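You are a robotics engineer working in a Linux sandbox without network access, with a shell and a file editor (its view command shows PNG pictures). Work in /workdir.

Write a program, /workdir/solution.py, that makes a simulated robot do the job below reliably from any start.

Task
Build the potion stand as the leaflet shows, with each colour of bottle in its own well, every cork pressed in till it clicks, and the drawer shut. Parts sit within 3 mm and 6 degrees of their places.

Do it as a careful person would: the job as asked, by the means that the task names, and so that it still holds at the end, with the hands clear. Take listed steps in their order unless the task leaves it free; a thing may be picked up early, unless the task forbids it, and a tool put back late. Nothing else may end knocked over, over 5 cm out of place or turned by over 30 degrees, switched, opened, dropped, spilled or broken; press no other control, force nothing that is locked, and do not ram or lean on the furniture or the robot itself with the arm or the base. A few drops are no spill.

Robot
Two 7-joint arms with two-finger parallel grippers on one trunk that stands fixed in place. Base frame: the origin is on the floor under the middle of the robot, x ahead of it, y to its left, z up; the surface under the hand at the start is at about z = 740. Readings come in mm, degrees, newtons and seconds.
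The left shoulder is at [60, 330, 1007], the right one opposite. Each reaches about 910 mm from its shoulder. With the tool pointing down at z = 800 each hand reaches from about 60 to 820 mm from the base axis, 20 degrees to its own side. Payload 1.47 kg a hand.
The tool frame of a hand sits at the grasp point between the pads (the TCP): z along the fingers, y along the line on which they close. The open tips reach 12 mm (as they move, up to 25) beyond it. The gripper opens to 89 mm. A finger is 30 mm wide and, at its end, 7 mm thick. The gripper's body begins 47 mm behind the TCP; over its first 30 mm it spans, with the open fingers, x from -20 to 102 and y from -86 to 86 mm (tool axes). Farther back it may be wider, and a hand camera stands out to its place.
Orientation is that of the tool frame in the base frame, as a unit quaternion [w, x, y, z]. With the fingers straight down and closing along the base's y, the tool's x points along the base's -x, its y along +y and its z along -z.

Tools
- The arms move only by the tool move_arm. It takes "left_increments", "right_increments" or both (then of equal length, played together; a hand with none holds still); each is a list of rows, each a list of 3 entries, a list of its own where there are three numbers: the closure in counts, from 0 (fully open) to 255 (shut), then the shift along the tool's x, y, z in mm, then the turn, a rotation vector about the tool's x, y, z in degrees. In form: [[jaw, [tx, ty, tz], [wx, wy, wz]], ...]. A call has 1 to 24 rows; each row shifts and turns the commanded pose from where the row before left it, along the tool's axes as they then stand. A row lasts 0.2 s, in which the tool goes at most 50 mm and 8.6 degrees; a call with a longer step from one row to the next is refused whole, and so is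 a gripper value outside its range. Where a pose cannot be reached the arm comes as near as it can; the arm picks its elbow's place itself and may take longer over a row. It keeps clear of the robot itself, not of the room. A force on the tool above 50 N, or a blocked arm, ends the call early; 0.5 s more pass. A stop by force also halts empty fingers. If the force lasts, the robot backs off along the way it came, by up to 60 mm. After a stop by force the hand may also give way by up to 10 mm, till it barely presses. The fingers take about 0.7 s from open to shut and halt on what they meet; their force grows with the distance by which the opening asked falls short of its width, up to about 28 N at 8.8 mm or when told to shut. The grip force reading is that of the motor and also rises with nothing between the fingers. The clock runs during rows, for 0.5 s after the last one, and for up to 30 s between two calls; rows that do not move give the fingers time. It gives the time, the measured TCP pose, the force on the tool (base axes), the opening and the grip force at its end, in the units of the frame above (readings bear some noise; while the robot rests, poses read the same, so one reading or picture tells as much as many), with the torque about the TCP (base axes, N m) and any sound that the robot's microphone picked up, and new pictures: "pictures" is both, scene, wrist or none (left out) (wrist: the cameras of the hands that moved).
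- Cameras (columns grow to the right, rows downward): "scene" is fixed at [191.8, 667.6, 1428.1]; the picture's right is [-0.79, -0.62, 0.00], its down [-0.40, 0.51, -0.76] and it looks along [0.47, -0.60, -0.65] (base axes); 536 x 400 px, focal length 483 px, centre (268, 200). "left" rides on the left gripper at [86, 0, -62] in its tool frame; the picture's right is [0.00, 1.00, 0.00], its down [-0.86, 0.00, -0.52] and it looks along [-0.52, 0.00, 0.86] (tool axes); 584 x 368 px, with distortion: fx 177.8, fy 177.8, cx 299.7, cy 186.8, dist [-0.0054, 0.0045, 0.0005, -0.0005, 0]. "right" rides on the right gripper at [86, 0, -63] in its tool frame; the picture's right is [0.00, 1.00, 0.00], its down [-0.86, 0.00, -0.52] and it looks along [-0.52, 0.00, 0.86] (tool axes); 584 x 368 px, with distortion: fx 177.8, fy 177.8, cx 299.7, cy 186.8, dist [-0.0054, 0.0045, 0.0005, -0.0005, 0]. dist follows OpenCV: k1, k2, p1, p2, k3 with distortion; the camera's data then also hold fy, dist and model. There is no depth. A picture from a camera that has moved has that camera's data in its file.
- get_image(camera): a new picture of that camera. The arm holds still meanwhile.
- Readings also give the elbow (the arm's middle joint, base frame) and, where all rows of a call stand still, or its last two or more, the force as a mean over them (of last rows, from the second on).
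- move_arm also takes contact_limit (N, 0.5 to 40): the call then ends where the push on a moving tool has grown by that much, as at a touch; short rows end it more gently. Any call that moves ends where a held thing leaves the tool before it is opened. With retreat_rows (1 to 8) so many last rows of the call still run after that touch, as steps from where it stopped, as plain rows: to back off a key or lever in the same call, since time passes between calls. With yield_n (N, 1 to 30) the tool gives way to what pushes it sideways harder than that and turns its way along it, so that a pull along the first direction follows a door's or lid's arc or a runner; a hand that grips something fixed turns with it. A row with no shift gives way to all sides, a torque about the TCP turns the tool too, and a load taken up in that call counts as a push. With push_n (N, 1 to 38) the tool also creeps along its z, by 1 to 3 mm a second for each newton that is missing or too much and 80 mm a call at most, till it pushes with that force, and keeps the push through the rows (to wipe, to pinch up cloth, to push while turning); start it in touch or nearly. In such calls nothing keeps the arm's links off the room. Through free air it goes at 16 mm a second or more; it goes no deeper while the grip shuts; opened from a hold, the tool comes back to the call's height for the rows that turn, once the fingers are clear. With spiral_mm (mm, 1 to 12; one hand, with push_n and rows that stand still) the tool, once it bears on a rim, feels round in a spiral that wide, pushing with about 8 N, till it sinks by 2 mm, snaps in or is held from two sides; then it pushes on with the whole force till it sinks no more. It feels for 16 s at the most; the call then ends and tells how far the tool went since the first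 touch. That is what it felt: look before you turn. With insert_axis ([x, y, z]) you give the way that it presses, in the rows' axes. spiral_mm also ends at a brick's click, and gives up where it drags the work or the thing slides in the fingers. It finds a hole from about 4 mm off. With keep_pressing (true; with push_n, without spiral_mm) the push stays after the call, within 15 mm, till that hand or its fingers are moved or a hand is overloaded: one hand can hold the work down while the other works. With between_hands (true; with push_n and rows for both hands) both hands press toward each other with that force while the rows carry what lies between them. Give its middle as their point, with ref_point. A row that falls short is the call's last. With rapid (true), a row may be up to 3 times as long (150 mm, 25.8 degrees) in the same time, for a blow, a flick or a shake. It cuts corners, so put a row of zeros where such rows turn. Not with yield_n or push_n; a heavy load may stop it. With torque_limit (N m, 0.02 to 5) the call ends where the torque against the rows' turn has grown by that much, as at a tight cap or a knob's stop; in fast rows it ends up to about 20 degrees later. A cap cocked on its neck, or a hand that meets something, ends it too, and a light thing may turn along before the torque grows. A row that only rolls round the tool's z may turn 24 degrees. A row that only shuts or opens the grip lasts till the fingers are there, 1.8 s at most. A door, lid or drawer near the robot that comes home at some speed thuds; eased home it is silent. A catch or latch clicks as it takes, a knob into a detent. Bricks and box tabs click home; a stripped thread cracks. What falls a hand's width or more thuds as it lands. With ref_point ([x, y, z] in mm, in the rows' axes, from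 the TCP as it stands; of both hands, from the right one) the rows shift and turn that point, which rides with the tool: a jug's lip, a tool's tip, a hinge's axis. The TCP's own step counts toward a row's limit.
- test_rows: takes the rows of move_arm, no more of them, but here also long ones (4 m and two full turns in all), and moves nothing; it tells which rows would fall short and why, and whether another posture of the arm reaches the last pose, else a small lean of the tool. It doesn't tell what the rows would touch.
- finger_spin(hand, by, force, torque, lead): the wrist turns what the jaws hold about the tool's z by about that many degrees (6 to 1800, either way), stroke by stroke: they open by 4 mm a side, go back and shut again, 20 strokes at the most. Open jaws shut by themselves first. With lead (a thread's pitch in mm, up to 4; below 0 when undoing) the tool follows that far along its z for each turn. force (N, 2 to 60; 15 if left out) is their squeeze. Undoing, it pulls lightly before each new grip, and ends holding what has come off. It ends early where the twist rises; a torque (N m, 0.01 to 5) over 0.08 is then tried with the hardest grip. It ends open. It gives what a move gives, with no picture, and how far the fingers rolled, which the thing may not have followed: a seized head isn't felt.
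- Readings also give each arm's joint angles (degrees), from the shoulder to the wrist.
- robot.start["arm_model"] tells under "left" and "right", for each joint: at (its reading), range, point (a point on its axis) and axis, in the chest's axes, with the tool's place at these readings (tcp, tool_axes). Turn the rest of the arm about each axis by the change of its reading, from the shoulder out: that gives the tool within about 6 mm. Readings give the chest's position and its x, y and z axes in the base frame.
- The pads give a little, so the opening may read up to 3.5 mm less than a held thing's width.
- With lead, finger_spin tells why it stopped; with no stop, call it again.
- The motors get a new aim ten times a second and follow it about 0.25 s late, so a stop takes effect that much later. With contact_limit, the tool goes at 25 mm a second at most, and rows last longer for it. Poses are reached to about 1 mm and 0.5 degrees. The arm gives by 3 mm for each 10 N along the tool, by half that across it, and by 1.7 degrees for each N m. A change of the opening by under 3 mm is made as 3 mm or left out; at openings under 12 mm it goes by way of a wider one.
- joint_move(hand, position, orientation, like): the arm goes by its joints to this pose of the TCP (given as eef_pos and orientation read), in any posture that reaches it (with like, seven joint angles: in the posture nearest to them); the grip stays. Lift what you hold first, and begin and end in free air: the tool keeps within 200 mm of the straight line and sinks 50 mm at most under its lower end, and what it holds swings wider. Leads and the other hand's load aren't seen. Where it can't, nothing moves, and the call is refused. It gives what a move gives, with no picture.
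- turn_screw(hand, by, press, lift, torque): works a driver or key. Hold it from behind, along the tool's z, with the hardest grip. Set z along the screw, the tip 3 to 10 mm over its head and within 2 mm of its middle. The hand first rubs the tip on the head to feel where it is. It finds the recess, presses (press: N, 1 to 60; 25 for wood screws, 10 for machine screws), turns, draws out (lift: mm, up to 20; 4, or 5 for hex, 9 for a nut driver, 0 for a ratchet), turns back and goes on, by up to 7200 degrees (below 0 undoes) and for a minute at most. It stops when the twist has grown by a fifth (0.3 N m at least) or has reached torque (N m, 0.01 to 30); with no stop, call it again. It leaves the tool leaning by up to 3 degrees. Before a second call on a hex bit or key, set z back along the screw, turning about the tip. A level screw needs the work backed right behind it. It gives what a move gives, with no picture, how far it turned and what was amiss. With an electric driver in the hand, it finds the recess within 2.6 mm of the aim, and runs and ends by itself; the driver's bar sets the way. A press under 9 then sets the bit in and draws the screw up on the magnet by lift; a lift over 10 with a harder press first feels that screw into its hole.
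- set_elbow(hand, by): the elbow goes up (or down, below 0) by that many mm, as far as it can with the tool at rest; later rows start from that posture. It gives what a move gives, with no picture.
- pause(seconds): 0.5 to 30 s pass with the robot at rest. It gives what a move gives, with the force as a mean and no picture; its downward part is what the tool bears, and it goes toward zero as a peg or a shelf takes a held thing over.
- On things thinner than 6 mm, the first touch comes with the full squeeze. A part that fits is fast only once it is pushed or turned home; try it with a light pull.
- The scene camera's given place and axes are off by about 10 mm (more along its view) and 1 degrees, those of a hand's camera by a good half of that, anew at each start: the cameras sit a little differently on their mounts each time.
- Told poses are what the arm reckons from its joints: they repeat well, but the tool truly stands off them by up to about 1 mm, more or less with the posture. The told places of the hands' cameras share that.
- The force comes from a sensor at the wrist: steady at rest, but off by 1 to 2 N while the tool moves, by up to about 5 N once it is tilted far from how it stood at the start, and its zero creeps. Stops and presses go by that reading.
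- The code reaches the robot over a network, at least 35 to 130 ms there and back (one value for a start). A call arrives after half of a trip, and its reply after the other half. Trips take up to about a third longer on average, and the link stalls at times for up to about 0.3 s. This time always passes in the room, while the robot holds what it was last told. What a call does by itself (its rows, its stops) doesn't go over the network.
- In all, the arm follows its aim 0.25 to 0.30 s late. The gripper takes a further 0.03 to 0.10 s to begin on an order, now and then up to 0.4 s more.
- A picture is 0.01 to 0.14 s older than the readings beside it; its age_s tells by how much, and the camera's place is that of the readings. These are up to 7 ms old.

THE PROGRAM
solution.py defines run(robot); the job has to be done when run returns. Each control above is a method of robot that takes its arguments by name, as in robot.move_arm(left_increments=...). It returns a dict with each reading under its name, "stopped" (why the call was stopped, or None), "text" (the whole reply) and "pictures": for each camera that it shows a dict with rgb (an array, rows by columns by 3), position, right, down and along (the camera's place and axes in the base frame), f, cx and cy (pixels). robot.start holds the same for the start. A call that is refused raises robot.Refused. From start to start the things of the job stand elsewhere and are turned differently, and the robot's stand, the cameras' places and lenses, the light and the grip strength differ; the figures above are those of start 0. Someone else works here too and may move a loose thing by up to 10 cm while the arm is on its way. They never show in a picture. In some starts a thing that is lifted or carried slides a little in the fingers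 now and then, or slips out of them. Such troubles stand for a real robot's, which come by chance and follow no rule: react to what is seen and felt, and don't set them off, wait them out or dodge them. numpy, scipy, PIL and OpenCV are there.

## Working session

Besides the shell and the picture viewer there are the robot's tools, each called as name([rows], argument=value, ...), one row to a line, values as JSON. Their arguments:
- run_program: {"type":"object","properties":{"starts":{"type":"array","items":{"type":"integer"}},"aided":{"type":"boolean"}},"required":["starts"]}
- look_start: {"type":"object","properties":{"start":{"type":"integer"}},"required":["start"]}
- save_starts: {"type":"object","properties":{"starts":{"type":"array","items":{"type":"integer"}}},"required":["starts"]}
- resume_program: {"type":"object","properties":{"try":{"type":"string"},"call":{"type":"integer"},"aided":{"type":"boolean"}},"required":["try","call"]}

Start 0 reads:
clock: 0.0
left_eef_pos: [393.9, 242.5, 1063.5]
left_orientation: [0.001, 0.0, 1.0, 0.0]
left_wrist_force: [0.0, 0.0, 0.0]
left_wrist_torque: [0.0, 0.0, 0.0]
left_opening: 88.9
left_grasp_force: 0.0
left_joint angles: [82.0, -44.5, -45.9, 124.0, -30.3, 90.2, -134.6]
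left_elbow: [71.9, 513.1, 1242.0]
right_eef_pos: [448.5, -114.5, 1028.9]
right_orientation: [0.0, 0.0, 1.0, 0.0]
right_wrist_force: [0.0, 0.0, 0.0]
right_wrist_torque: [0.0, 0.0, 0.0]
right_opening: 88.9
right_grasp_force: 0.1
right_joint angles: [35.4, -6.7, -6.0, 114.1, -0.7, 72.6, -150.3]
right_elbow: [78.1, -323.9, 1303.9]
chest position: [0.1, -0.0, 1007.0]
chest axes: [[1.0, 0.0, 0.0], [0.0, 1.0, 0.0], [0.0, 0.0, 1.0]]
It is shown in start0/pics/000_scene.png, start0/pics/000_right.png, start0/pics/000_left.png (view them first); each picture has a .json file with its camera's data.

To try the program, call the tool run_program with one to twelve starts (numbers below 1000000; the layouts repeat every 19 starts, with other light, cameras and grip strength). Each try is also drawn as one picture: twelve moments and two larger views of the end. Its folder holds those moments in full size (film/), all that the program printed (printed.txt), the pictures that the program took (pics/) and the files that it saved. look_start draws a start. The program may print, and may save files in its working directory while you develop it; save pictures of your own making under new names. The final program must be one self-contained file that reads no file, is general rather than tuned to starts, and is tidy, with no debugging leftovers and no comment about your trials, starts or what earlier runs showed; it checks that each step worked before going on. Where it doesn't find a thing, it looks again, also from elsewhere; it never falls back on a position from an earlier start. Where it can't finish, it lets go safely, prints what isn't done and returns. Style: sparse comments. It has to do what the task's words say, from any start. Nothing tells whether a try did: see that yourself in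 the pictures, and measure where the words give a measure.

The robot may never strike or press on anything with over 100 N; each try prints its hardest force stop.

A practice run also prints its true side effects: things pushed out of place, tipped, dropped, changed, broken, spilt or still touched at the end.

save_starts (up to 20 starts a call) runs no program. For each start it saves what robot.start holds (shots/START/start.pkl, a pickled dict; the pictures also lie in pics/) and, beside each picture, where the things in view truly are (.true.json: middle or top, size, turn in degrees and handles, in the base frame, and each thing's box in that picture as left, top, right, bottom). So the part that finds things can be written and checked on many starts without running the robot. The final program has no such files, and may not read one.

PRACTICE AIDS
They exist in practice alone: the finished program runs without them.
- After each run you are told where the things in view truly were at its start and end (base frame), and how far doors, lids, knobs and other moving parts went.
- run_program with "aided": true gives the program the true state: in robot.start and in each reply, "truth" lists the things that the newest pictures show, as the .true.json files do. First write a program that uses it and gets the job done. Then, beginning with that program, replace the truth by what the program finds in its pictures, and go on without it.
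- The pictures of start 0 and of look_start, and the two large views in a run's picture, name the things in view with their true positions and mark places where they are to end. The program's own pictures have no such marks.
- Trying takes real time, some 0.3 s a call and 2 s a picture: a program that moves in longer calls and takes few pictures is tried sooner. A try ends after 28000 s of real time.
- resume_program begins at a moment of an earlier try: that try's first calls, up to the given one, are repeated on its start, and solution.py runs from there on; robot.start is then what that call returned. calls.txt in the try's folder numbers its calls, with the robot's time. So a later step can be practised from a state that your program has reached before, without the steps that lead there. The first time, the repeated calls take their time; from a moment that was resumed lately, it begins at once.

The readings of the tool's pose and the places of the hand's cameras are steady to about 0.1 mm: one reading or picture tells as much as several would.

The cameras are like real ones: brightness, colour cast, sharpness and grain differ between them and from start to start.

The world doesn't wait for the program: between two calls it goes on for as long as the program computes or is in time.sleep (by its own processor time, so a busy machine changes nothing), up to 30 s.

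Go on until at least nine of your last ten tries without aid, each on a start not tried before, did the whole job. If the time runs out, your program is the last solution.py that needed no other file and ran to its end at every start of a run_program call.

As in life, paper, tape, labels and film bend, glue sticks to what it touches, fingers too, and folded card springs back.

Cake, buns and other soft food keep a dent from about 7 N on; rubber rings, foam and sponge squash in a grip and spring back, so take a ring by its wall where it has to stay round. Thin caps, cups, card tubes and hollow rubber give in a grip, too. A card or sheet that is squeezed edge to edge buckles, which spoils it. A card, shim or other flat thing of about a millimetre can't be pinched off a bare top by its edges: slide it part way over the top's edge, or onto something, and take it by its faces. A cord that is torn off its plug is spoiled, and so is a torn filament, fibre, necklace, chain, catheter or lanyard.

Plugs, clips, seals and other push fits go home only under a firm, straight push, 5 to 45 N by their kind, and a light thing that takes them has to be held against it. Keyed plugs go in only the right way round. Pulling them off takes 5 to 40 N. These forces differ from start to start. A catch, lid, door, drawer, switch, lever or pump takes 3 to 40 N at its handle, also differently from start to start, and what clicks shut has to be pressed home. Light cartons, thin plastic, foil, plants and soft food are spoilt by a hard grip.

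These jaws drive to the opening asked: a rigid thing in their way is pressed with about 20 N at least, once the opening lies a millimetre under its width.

```bash
cd /workdir; ls -laR . | head -50; cat start0/pics/*.json; nproc; python -V
```

```text
.:
total 16
drwxr-xr-x  4 agent agent 4096 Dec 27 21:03 .
drwxr-xr-x 22 root  root  4096 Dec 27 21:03 ..
drwxr-xr-x  2 agent agent 4096 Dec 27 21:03 pics
drwxr-xr-x  3 agent agent 4096 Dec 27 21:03 start0

./pics:
total 8
drwxr-xr-x 2 agent agent 4096 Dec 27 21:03 .
drwxr-xr-x 4 agent agent 4096 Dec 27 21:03 ..

./start0:
total 12
drwxr-xr-x 3 agent agent 4096 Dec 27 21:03 .
drwxr-xr-x 4 agent agent 4096 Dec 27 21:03 ..
drwxr-xr-x 2 agent agent 4096 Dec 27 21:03 pics

./start0/pics:
total 960
drwxr-xr-x 2 agent agent   4096 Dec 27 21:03 .
drwxr-xr-x 3 agent agent   4096 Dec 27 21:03 ..
-rw-r--r-- 1 agent agent    273 Jan  1  1970 000_left.json
-rw-r--r-- 1 agent agent 340421 Jan  1  1970 000_left.png
-rw-r--r-- 1 agent agent    275 Jan  1  1970 000_right.json
-rw-r--r-- 1 agent agent 265124 Jan  1  1970 000_right.png
-rw-r--r-- 1 agent agent    197 Jan  1  1970 000_scene.json
-rw-r--r-- 1 agent agent 351198 Jan  1  1970 000_scene.png
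{"position": [307.9, 242.9, 1126.2], "right": [0.0007, 1.0, 0.0003], "down": [0.8551, -0.0007, 0.5184], "along": [0.5184, -0.0001, -0.8551], "f": 177.8, "cx": 299.7, "cy": 186.8, "fy": 177.8, "dist": [-0.0054, 0.0045, 0.0005, -0.0005, 0], "model": "radial", "age_s": 0.053}{"position": [362.7, -114.4, 1091.4], "right": [0.0012, 1.0, -0.0005], "down": [0.8562, -0.0008, 0.5167], "along": [0.5167, -0.0011, -0.8562], "f": 177.8, "cx": 299.7, "cy": 186.8, "fy": 177.8, "dist": [-0.0054, 0.0045, 0.0005, -0.0005, 0], "model": "radial", "age_s": 0.028}{"position": [191.8, 667.6, 1428.1], "right": [-0.7876, -0.6161, 0.0], "down": [-0.3992, 0.5103, -0.7617], "along": [0.4693, -0.5999, -0.6479], "f": 482.7, "cx": 268.0, "cy": 200.0, "age_s": 0.035}2
Python 3.13.15
```

View /workdir/start0/pics/000_scene.png

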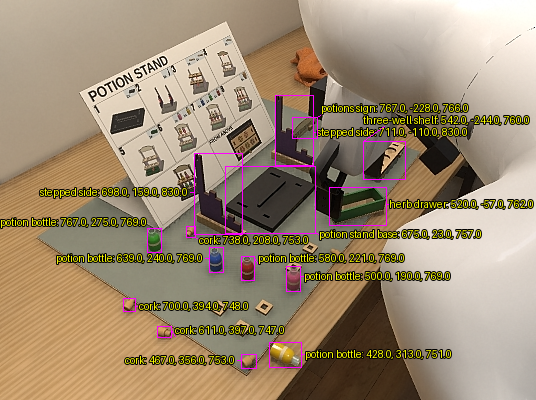

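View /workdir/start0/pics/000_right.png

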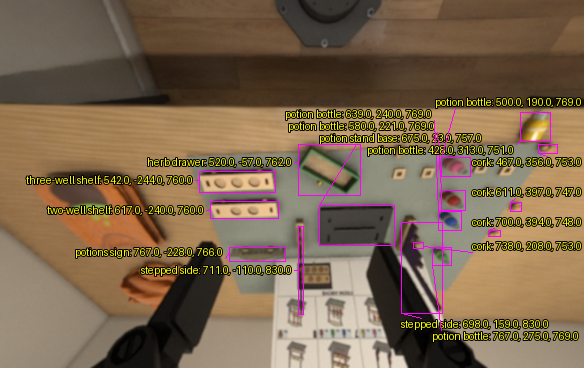

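View /workdir/start0/pics/000_left.png

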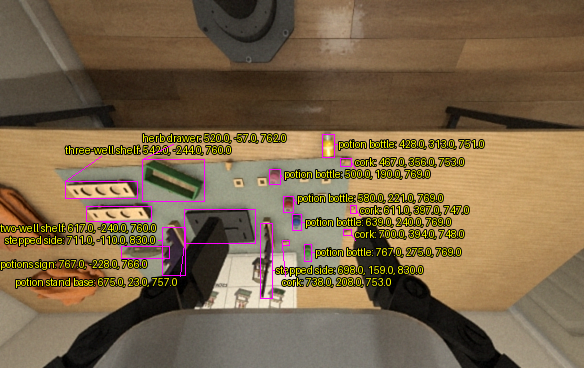

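save_starts(starts=[0,1,2,3,4,5,6,7,8,9,10,11,12,13,14,15,16,17,18])

```text
shots/0: start.pkl, pics/000_scene.true.json, pics/000_right.true.json, pics/000_left.true.json
shots/1: start.pkl, pics/000_scene.true.json, pics/000_right.true.json, pics/000_left.true.json
shots/2: start.pkl, pics/000_scene.true.json, pics/000_right.true.json, pics/000_left.true.json
shots/3: start.pkl, pics/000_scene.true.json, pics/000_right.true.json, pics/000_left.true.json
shots/4: start.pkl, pics/000_scene.true.json, pics/000_right.true.json, pics/000_left.true.json
shots/5: start.pkl, pics/000_scene.true.json, pics/000_right.true.json, pics/000_left.true.json
shots/6: start.pkl, pics/000_scene.true.json, pics/000_right.true.json, pics/000_left.true.json
shots/7: start.pkl, pics/000_scene.true.json, pics/000_right.true.json, pics/000_left.true.json
shots/8: start.pkl, pics/000_scene.true.json, pics/000_right.true.json, pics/000_left.true.json
shots/9: start.pkl, pics/000_scene.true.json, pics/000_right.true.json, pics/000_left.true.json
shots/10: start.pkl, pics/000_scene.true.json, pics/000_right.true.json, pics/000_left.true.json
shots/11: start.pkl, pics/000_scene.true.json, pics/000_right.true.json, pics/000_left.true.json
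shots/12: start.pkl, pics/000_scene.true.json, pics/000_right.true.json, pics/000_left.true.json
shots/13: start.pkl, pics/000_scene.true.json, pics/000_right.true.json, pics/000_left.true.json
shots/14: start.pkl, pics/000_scene.true.json, pics/000_right.true.json, pics/000_left.true.json
shots/15: start.pkl, pics/000_scene.true.json, pics/000_right.true.json, pics/000_left.true.json
shots/16: start.pkl, pics/000_scene.true.json, pics/000_right.true.json, pics/000_left.true.json
shots/17: start.pkl, pics/000_scene.true.json, pics/000_right.true.json, pics/000_left.true.json
shots/18: start.pkl, pics/000_scene.true.json, pics/000_right.true.json, pics/000_left.true.json
```

look_start(start=1)

```text
clock: 0.0
left_eef_pos: [440.2, 143.3, 1064.1]
left_orientation: [0.0, 0.0, 1.0, 0.0]
left_wrist_force: [0.0, 0.0, 0.0]
left_wrist_torque: [0.0, 0.0, 0.0]
left_opening: 88.8
left_grasp_force: 0.1
left_joint angles: [47.3, -11.5, -18.9, 112.5, -3.8, 78.4, -150.5]
left_elbow: [65.9, 349.0, 1304.1]
right_eef_pos: [414.9, -204.8, 1032.7]
right_orientation: [0.0, -0.002, 1.0, -0.001]
right_wrist_force: [0.0, 0.0, 0.0]
right_wrist_torque: [0.0, 0.0, 0.0]
right_opening: 88.8
right_grasp_force: 0.0
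right_joint angles: [79.6, -32.7, -47.7, 124.9, -24.0, 79.4, -138.6]
right_elbow: [75.2, -462.9, 1273.2]
chest position: [0.1, 0.1, 1007.0]
chest axes: [[1.0, 0.0004, 0.0], [-0.0004, 1.0, 0.0], [0.0, 0.0, 1.0]]
pictures: runs/002_start1/pics/000_scene.png, runs/002_start1/pics/000_right.png, runs/002_start1/pics/000_left.png
```

```bash
cd /workdir; ls shots/0 shots/0/pics; cat shots/0/pics/000_scene.true.json; echo; cat shots/0/pics/000_right.true.json; echo; python -c "
import pickle
d=pickle.load(open('shots/0/start.pkl','rb'))
for k,v in d.items():
    if k=='pictures':
        for c,p in v.items(): print(c,{a:(b if a!='rgb' else b.shape) for a,b in p.items()})
    else: print(k,v)
"
```

```text
shots/0:
pics
start.pkl

shots/0/pics:
000_left.json
000_left.png
000_left.true.json
000_right.json
000_right.png
000_right.true.json
000_scene.json
000_scene.png
000_scene.true.json
{"time_s": 0.0, "things": [{"name": "potion stand base", "centre": [675.0, 23.0, 757.0], "size": [170.0, 120.0, 22.0], "yaw": -87.0, "tilt": 0, "foot_top_z": [746.0, 768.0], "box": [225, 166, 315, 233]}, {"name": "stepped side", "centre": [698.0, 159.0, 830.0], "size": [100.0, 6.0, 168.0], "yaw": 3.0, "tilt": 0, "foot_top_z": [746.0, 913.0], "box": [194, 153, 242, 234]}, {"name": "stepped side", "centre": [711.0, -110.0, 830.0], "size": [100.0, 6.0, 168.0], "yaw": 3.0, "tilt": 0, "foot_top_z": [746.0, 913.0], "box": [275, 95, 313, 165]}, {"name": "three-well shelf", "centre": [542.0, -244.0, 760.0], "size": [150.0, 38.0, 10.0], "yaw": -87.0, "tilt": 0, "foot_top_z": [755.0, 765.0], "box": [363, 141, 405, 179]}, {"name": "two-well shelf", "centre": [617.0, -240.0, 760.0], "size": [150.0, 38.0, 10.0], "yaw": -87.0, "tilt": 0, "foot_top_z": [755.0, 765.0]}, {"name": "potions sign", "centre": [767.0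, -228.0, 766.0], "size": [150.0, 3.0, 39.0], "yaw": -87.0, "tilt": 0, "foot_top_z": [746.0, 785.0], "box": [292, 117, 317, 138]}, {"name": "herb drawer", "centre": [520.0, -57.0, 762.0], "size": [117.0, 60.0, 32.0], "yaw": 59.0, "tilt": 0, "foot_top_z": [746.0, 778.0], "box": [329, 187, 386, 225]}, {"name": "potion bottle", "centre": [580.0, 221.0, 769.0], "size": [24.0, 24.0, 46.0], "yaw": 6.0, "tilt": 0, "foot_top_z": [746.0, 792.0], "box": [241, 256, 254, 280]}, {"name": "potion bottle", "centre": [767.0, 275.0, 769.0], "size": [24.0, 24.0, 46.0], "yaw": -134.0, "tilt": 0, "foot_top_z": [746.0, 792.0], "box": [147, 228, 161, 252]}, {"name": "potion bottle", "centre": [639.0, 240.0, 769.0], "size": [24.0, 24.0, 46.0], "yaw": -83.0, "tilt": 0, "foot_top_z": [746.0, 792.0], "box": [209, 247, 223, 272]}, {"name": "potion bottle", "centre": [428.0, 313.0, 751.0], "size": [24.0, 24.0, 46.0], "yaw": 98.0, "tilt": 92, "foot_top_z": [735.0, 768.0], "box": [269, 342, 301, 367]}, {"name": "potion bottle", "centre": [500.0, 190.0, 769.0], "size": [24.0, 24.0, 46.0], "yaw": 74.0, "tilt": 0, "foot_top_z": [746.0, 792.0], "box": [286, 266, 300, 291]}, {"name": "cork", "centre": [738.0, 208.0, 753.0], "size": [15.0, 15.0, 21.0], "yaw": 105.0, "tilt": 90, "foot_top_z": [746.0, 761.0], "box": [186, 226, 195, 237]}, {"name": "cork", "centre": [611.0, 397.0, 747.0], "size": [15.0, 15.0, 21.0], "yaw": 108.0, "tilt": 90, "foot_top_z": [737.0, 758.0], "box": [157, 326, 171, 337]}, {"name": "cork", "centre": [700.0, 394.0, 748.0], "size": [15.0, 15.0, 21.0], "yaw": 38.0, "tilt": 97, "foot_top_z": [738.0, 759.0], "box": [123, 298, 135, 311]}, {"name": "cork", "centre": [467.0, 356.0, 753.0], "size": [15.0, 15.0, 21.0], "yaw": -101.0, "tilt": 90, "foot_top_z": [746.0, 761.0], "box": [241, 354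, 256, 368]}]}
{"time_s": 0.0, "things": [{"name": "potion stand base", "centre": [675.0, 23.0, 757.0], "size": [170.0, 120.0, 22.0], "yaw": -87.0, "tilt": 0, "foot_top_z": [746.0, 768.0], "box": [319, 205, 394, 245]}, {"name": "stepped side", "centre": [698.0, 159.0, 830.0], "size": [100.0, 6.0, 168.0], "yaw": 3.0, "tilt": 0, "foot_top_z": [746.0, 913.0], "box": [401, 222, 442, 313]}, {"name": "stepped side", "centre": [711.0, -110.0, 830.0], "size": [100.0, 6.0, 168.0], "yaw": 3.0, "tilt": 0, "foot_top_z": [746.0, 913.0], "box": [298, 226, 303, 314]}, {"name": "three-well shelf", "centre": [542.0, -244.0, 760.0], "size": [150.0, 38.0, 10.0], "yaw": -87.0, "tilt": 0, "foot_top_z": [755.0, 765.0], "box": [199, 171, 275, 192]}, {"name": "two-well shelf", "centre": [617.0, -240.0, 760.0], "size": [150.0, 38.0, 10.0], "yaw": -87.0, "tilt": 0, "foot_top_z": [755.0, 765.0], "box": [210, 201, 278, 218]}, {"name": "potions sign", "centre": [767.0, -228.0, 766.0], "size": [150.0, 3.0, 39.0], "yaw": -87.0, "tilt": 0, "foot_top_z": [746.0, 785.0], "box": [229, 247, 285, 261]}, {"name": "herb drawer", "centre": [520.0, -57.0, 762.0], "size": [117.0, 60.0, 32.0], "yaw": 59.0, "tilt": 0, "foot_top_z": [746.0, 778.0], "box": [298, 144, 360, 195]}, {"name": "potion bottle", "centre": [580.0, 221.0, 769.0], "size": [24.0, 24.0, 46.0], "yaw": 6.0, "tilt": 0, "foot_top_z": [746.0, 792.0], "box": [441, 190, 465, 210]}, {"name": "potion bottle", "centre": [767.0, 275.0, 769.0], "size": [24.0, 24.0, 46.0], "yaw": -134.0, "tilt": 0, "foot_top_z": [746.0, 792.0], "box": [432, 247, 451, 265]}, {"name": "potion bottle", "centre": [639.0, 240.0, 769.0], "size": [24.0, 24.0, 46.0], "yaw": -83.0, "tilt": 0, "foot_top_z": [746.0, 792.0], "box": [438, 211, 461, 230]}, {"name": "potion bottle", "centre":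 [428.0, 313.0, 751.0], "size": [24.0, 24.0, 46.0], "yaw": 98.0, "tilt": 92, "foot_top_z": [735.0, 768.0], "box": [520, 112, 550, 141]}, {"name": "potion bottle", "centre": [500.0, 190.0, 769.0], "size": [24.0, 24.0, 46.0], "yaw": 74.0, "tilt": 0, "foot_top_z": [746.0, 792.0], "box": [441, 157, 470, 176]}, {"name": "cork", "centre": [738.0, 208.0, 753.0], "size": [15.0, 15.0, 21.0], "yaw": 105.0, "tilt": 90, "foot_top_z": [746.0, 761.0], "box": [413, 242, 423, 248]}, {"name": "cork", "centre": [611.0, 397.0, 747.0], "size": [15.0, 15.0, 21.0], "yaw": 108.0, "tilt": 90, "foot_top_z": [737.0, 758.0], "box": [510, 202, 521, 211]}, {"name": "cork", "centre": [700.0, 394.0, 748.0], "size": [15.0, 15.0, 21.0], "yaw": 38.0, "tilt": 97, "foot_top_z": [738.0, 759.0], "box": [488, 230, 500, 236]}, {"name": "cork", "centre": [467.0, 356.0, 753.0], "size": [15.0, 15.0, 21.0], "yaw": -101.0, "tilt": 90, "foot_top_z": [746.0, 761.0], "box": [538, 144, 557, 153]}]}
stopped None
text clock: 0.0
left_eef_pos: [393.9, 242.5, 1063.5]
left_orientation: [0.001, 0.0, 1.0, 0.0]
left_wrist_force: [0.0, 0.0, 0.0]
left_wrist_torque: [0.0, 0.0, 0.0]
left_opening: 88.9
left_grasp_force: 0.0
left_joint angles: [82.0, -44.5, -45.9, 124.0, -30.3, 90.2, -134.6]
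left_elbow: [71.9, 513.1, 1242.0]
right_eef_pos: [448.5, -114.5, 1028.9]
right_orientation: [0.0, 0.0, 1.0, 0.0]
right_wrist_force: [0.0, 0.0, 0.0]
right_wrist_torque: [0.0, 0.0, 0.0]
right_opening: 88.9
right_grasp_force: 0.1
right_joint angles: [35.4, -6.7, -6.0, 114.1, -0.7, 72.6, -150.3]
right_elbow: [78.1, -323.9, 1303.9]
chest position: [0.1, -0.0, 1007.0]
chest axes: [[1.0, 0.0, 0.0], [0.0, 1.0, 0.0], [0.0, 0.0, 1.0]]
clock 0.0
left_eef_pos [393.9, 242.5, 1063.5]
left_orientation [0.001, 0.0, 1.0, 0.0]
left_wrist_force [0.0, 0.0, 0.0]
left_wrist_torque [0.0, 0.0, 0.0]
left_opening 88.9
left_grasp_force 0.0
left_joint angles [82.0, -44.5, -45.9, 124.0, -30.3, 90.2, -134.6]
left_elbow [71.9, 513.1, 1242.0]
right_eef_pos [448.5, -114.5, 1028.9]
right_orientation [0.0, 0.0, 1.0, 0.0]
right_wrist_force [0.0, 0.0, 0.0]
right_wrist_torque [0.0, 0.0, 0.0]
right_opening 88.9
right_grasp_force 0.1
right_joint angles [35.4, -6.7, -6.0, 114.1, -0.7, 72.6, -150.3]
right_elbow [78.1, -323.9, 1303.9]
chest position [0.1, -0.0, 1007.0]
chest axes [[1.0, 0.0, 0.0], [0.0, 1.0, 0.0], [0.0, 0.0, 1.0]]
scene {'position': array([ 191.8,  667.6, 1428.1]), 'right': array([-0.7876, -0.6161,  0.    ]), 'down': array([-0.3992,  0.5103, -0.7617]), 'along': array([ 0.4693, -0.5999, -0.6479]), 'f': 482.7, 'cx': 268.0, 'cy': 200.0, 'age_s': 0.035, 'rgb': (400, 536, 3)}
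right {'position': array([ 362.7, -114.4, 1091.4]), 'right': array([ 1.2e-03,  1.0e+00, -5.0e-04]), 'down': array([ 8.562e-01, -8.000e-04,  5.167e-01]), 'along': array([ 0.5167, -0.0011, -0.8562]), 'f': 177.8, 'cx': 299.7, 'cy': 186.8, 'fy': 177.8, 'dist': array([-0.0054,  0.0045,  0.0005, -0.0005,  0.    ]), 'model': 'radial', 'age_s': 0.028, 'rgb': (368, 584, 3)}
left {'position': array([ 307.9,  242.9, 1126.2]), 'right': array([7.e-04, 1.e+00, 3.e-04]), 'down': array([ 8.551e-01, -7.000e-04,  5.184e-01]), 'along': array([ 5.184e-01, -1.000e-04, -8.551e-01]), 'f': 177.8, 'cx': 299.7, 'cy': 186.8, 'fy': 177.8, 'dist': array([-0.0054,  0.0045,  0.0005, -0.0005,  0.    ]), 'model': 'radial', 'age_s': 0.053, 'rgb': (368, 584, 3)}
arm_model {'left': {'at': [81.96, -44.46, -45.93, 124.02, -30.31, 90.23, -134.56], 'range': [[-175.0, 175.0], [-116.0, 118.0], [-175.0, 175.0], [-3.0, 181.0], [-175.0, 175.0], [-95.0, 178.0], [-175.0, 175.0]], 'point': [[60.0, 330.0, 0.0], [60.0, 330.0, 0.0], [31.3, 533.2, 209.1], [72.3, 512.7, 234.7], [340.3, 296.4, 303.2], [340.3, 296.4, 303.2], [393.8, 242.3, 206.3]], 'axis': [[0.0, 0.0, -1.0], [0.9902, 0.1398, 0.0], [0.0979, -0.6936, -0.7137], [0.617, 0.605, -0.5033], [-0.702, 0.7121, -0.0045], [0.7121, 0.7021, 0.0016], [-0.0015, -0.0008, 1.0]], 'slides': [False, False, False, False, False, False, False], 'tcp': [394.0, 242.5, 56.5], 'tool_axes': [[-1.0, -0.0006, -0.0015], [-0.0006, 1.0, 0.0008], [0.0015, 0.0008, -1.0]]}, 'right': {'at': [35.41, -6.67, -6.04, 114.06, -0.74, 72.59, -150.35], 'range': [[-175.0, 175.0], [-116.0, 118.0], [-175.0, 175.0], [-3.0, 181.0], [-175.0, 175.0], [-95.0, 178.0], [-175.0, 175.0]], 'point': [[60.0, -330.0, 0.0], [60.0, -330.0, 0.0], [32.2, -349.7, 291.0], [77.7, -324.2, 297.1], [382.4, -152.0, 268.5], [382.4,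 -152.0, 268.5], [448.5, -114.4, 171.5]], 'axis': [[0.0, 0.0, 1.0], [-0.5794, 0.8151, 0.0], [-0.0947, -0.0673, 0.9932], [-0.491, 0.8711, 0.0122], [0.8293, 0.4717, -0.2994], [-0.4944, 0.8692, -0.0001], [-0.0001, -0.0001, -1.0]], 'slides': [False, False, False, False, False, False, False], 'tcp': [448.5, -114.5, 21.7], 'tool_axes': [[-1.0, 0.0003, 0.0001], [0.0003, 1.0, -0.0001], [-0.0001, -0.0001, -1.0]]}}
```

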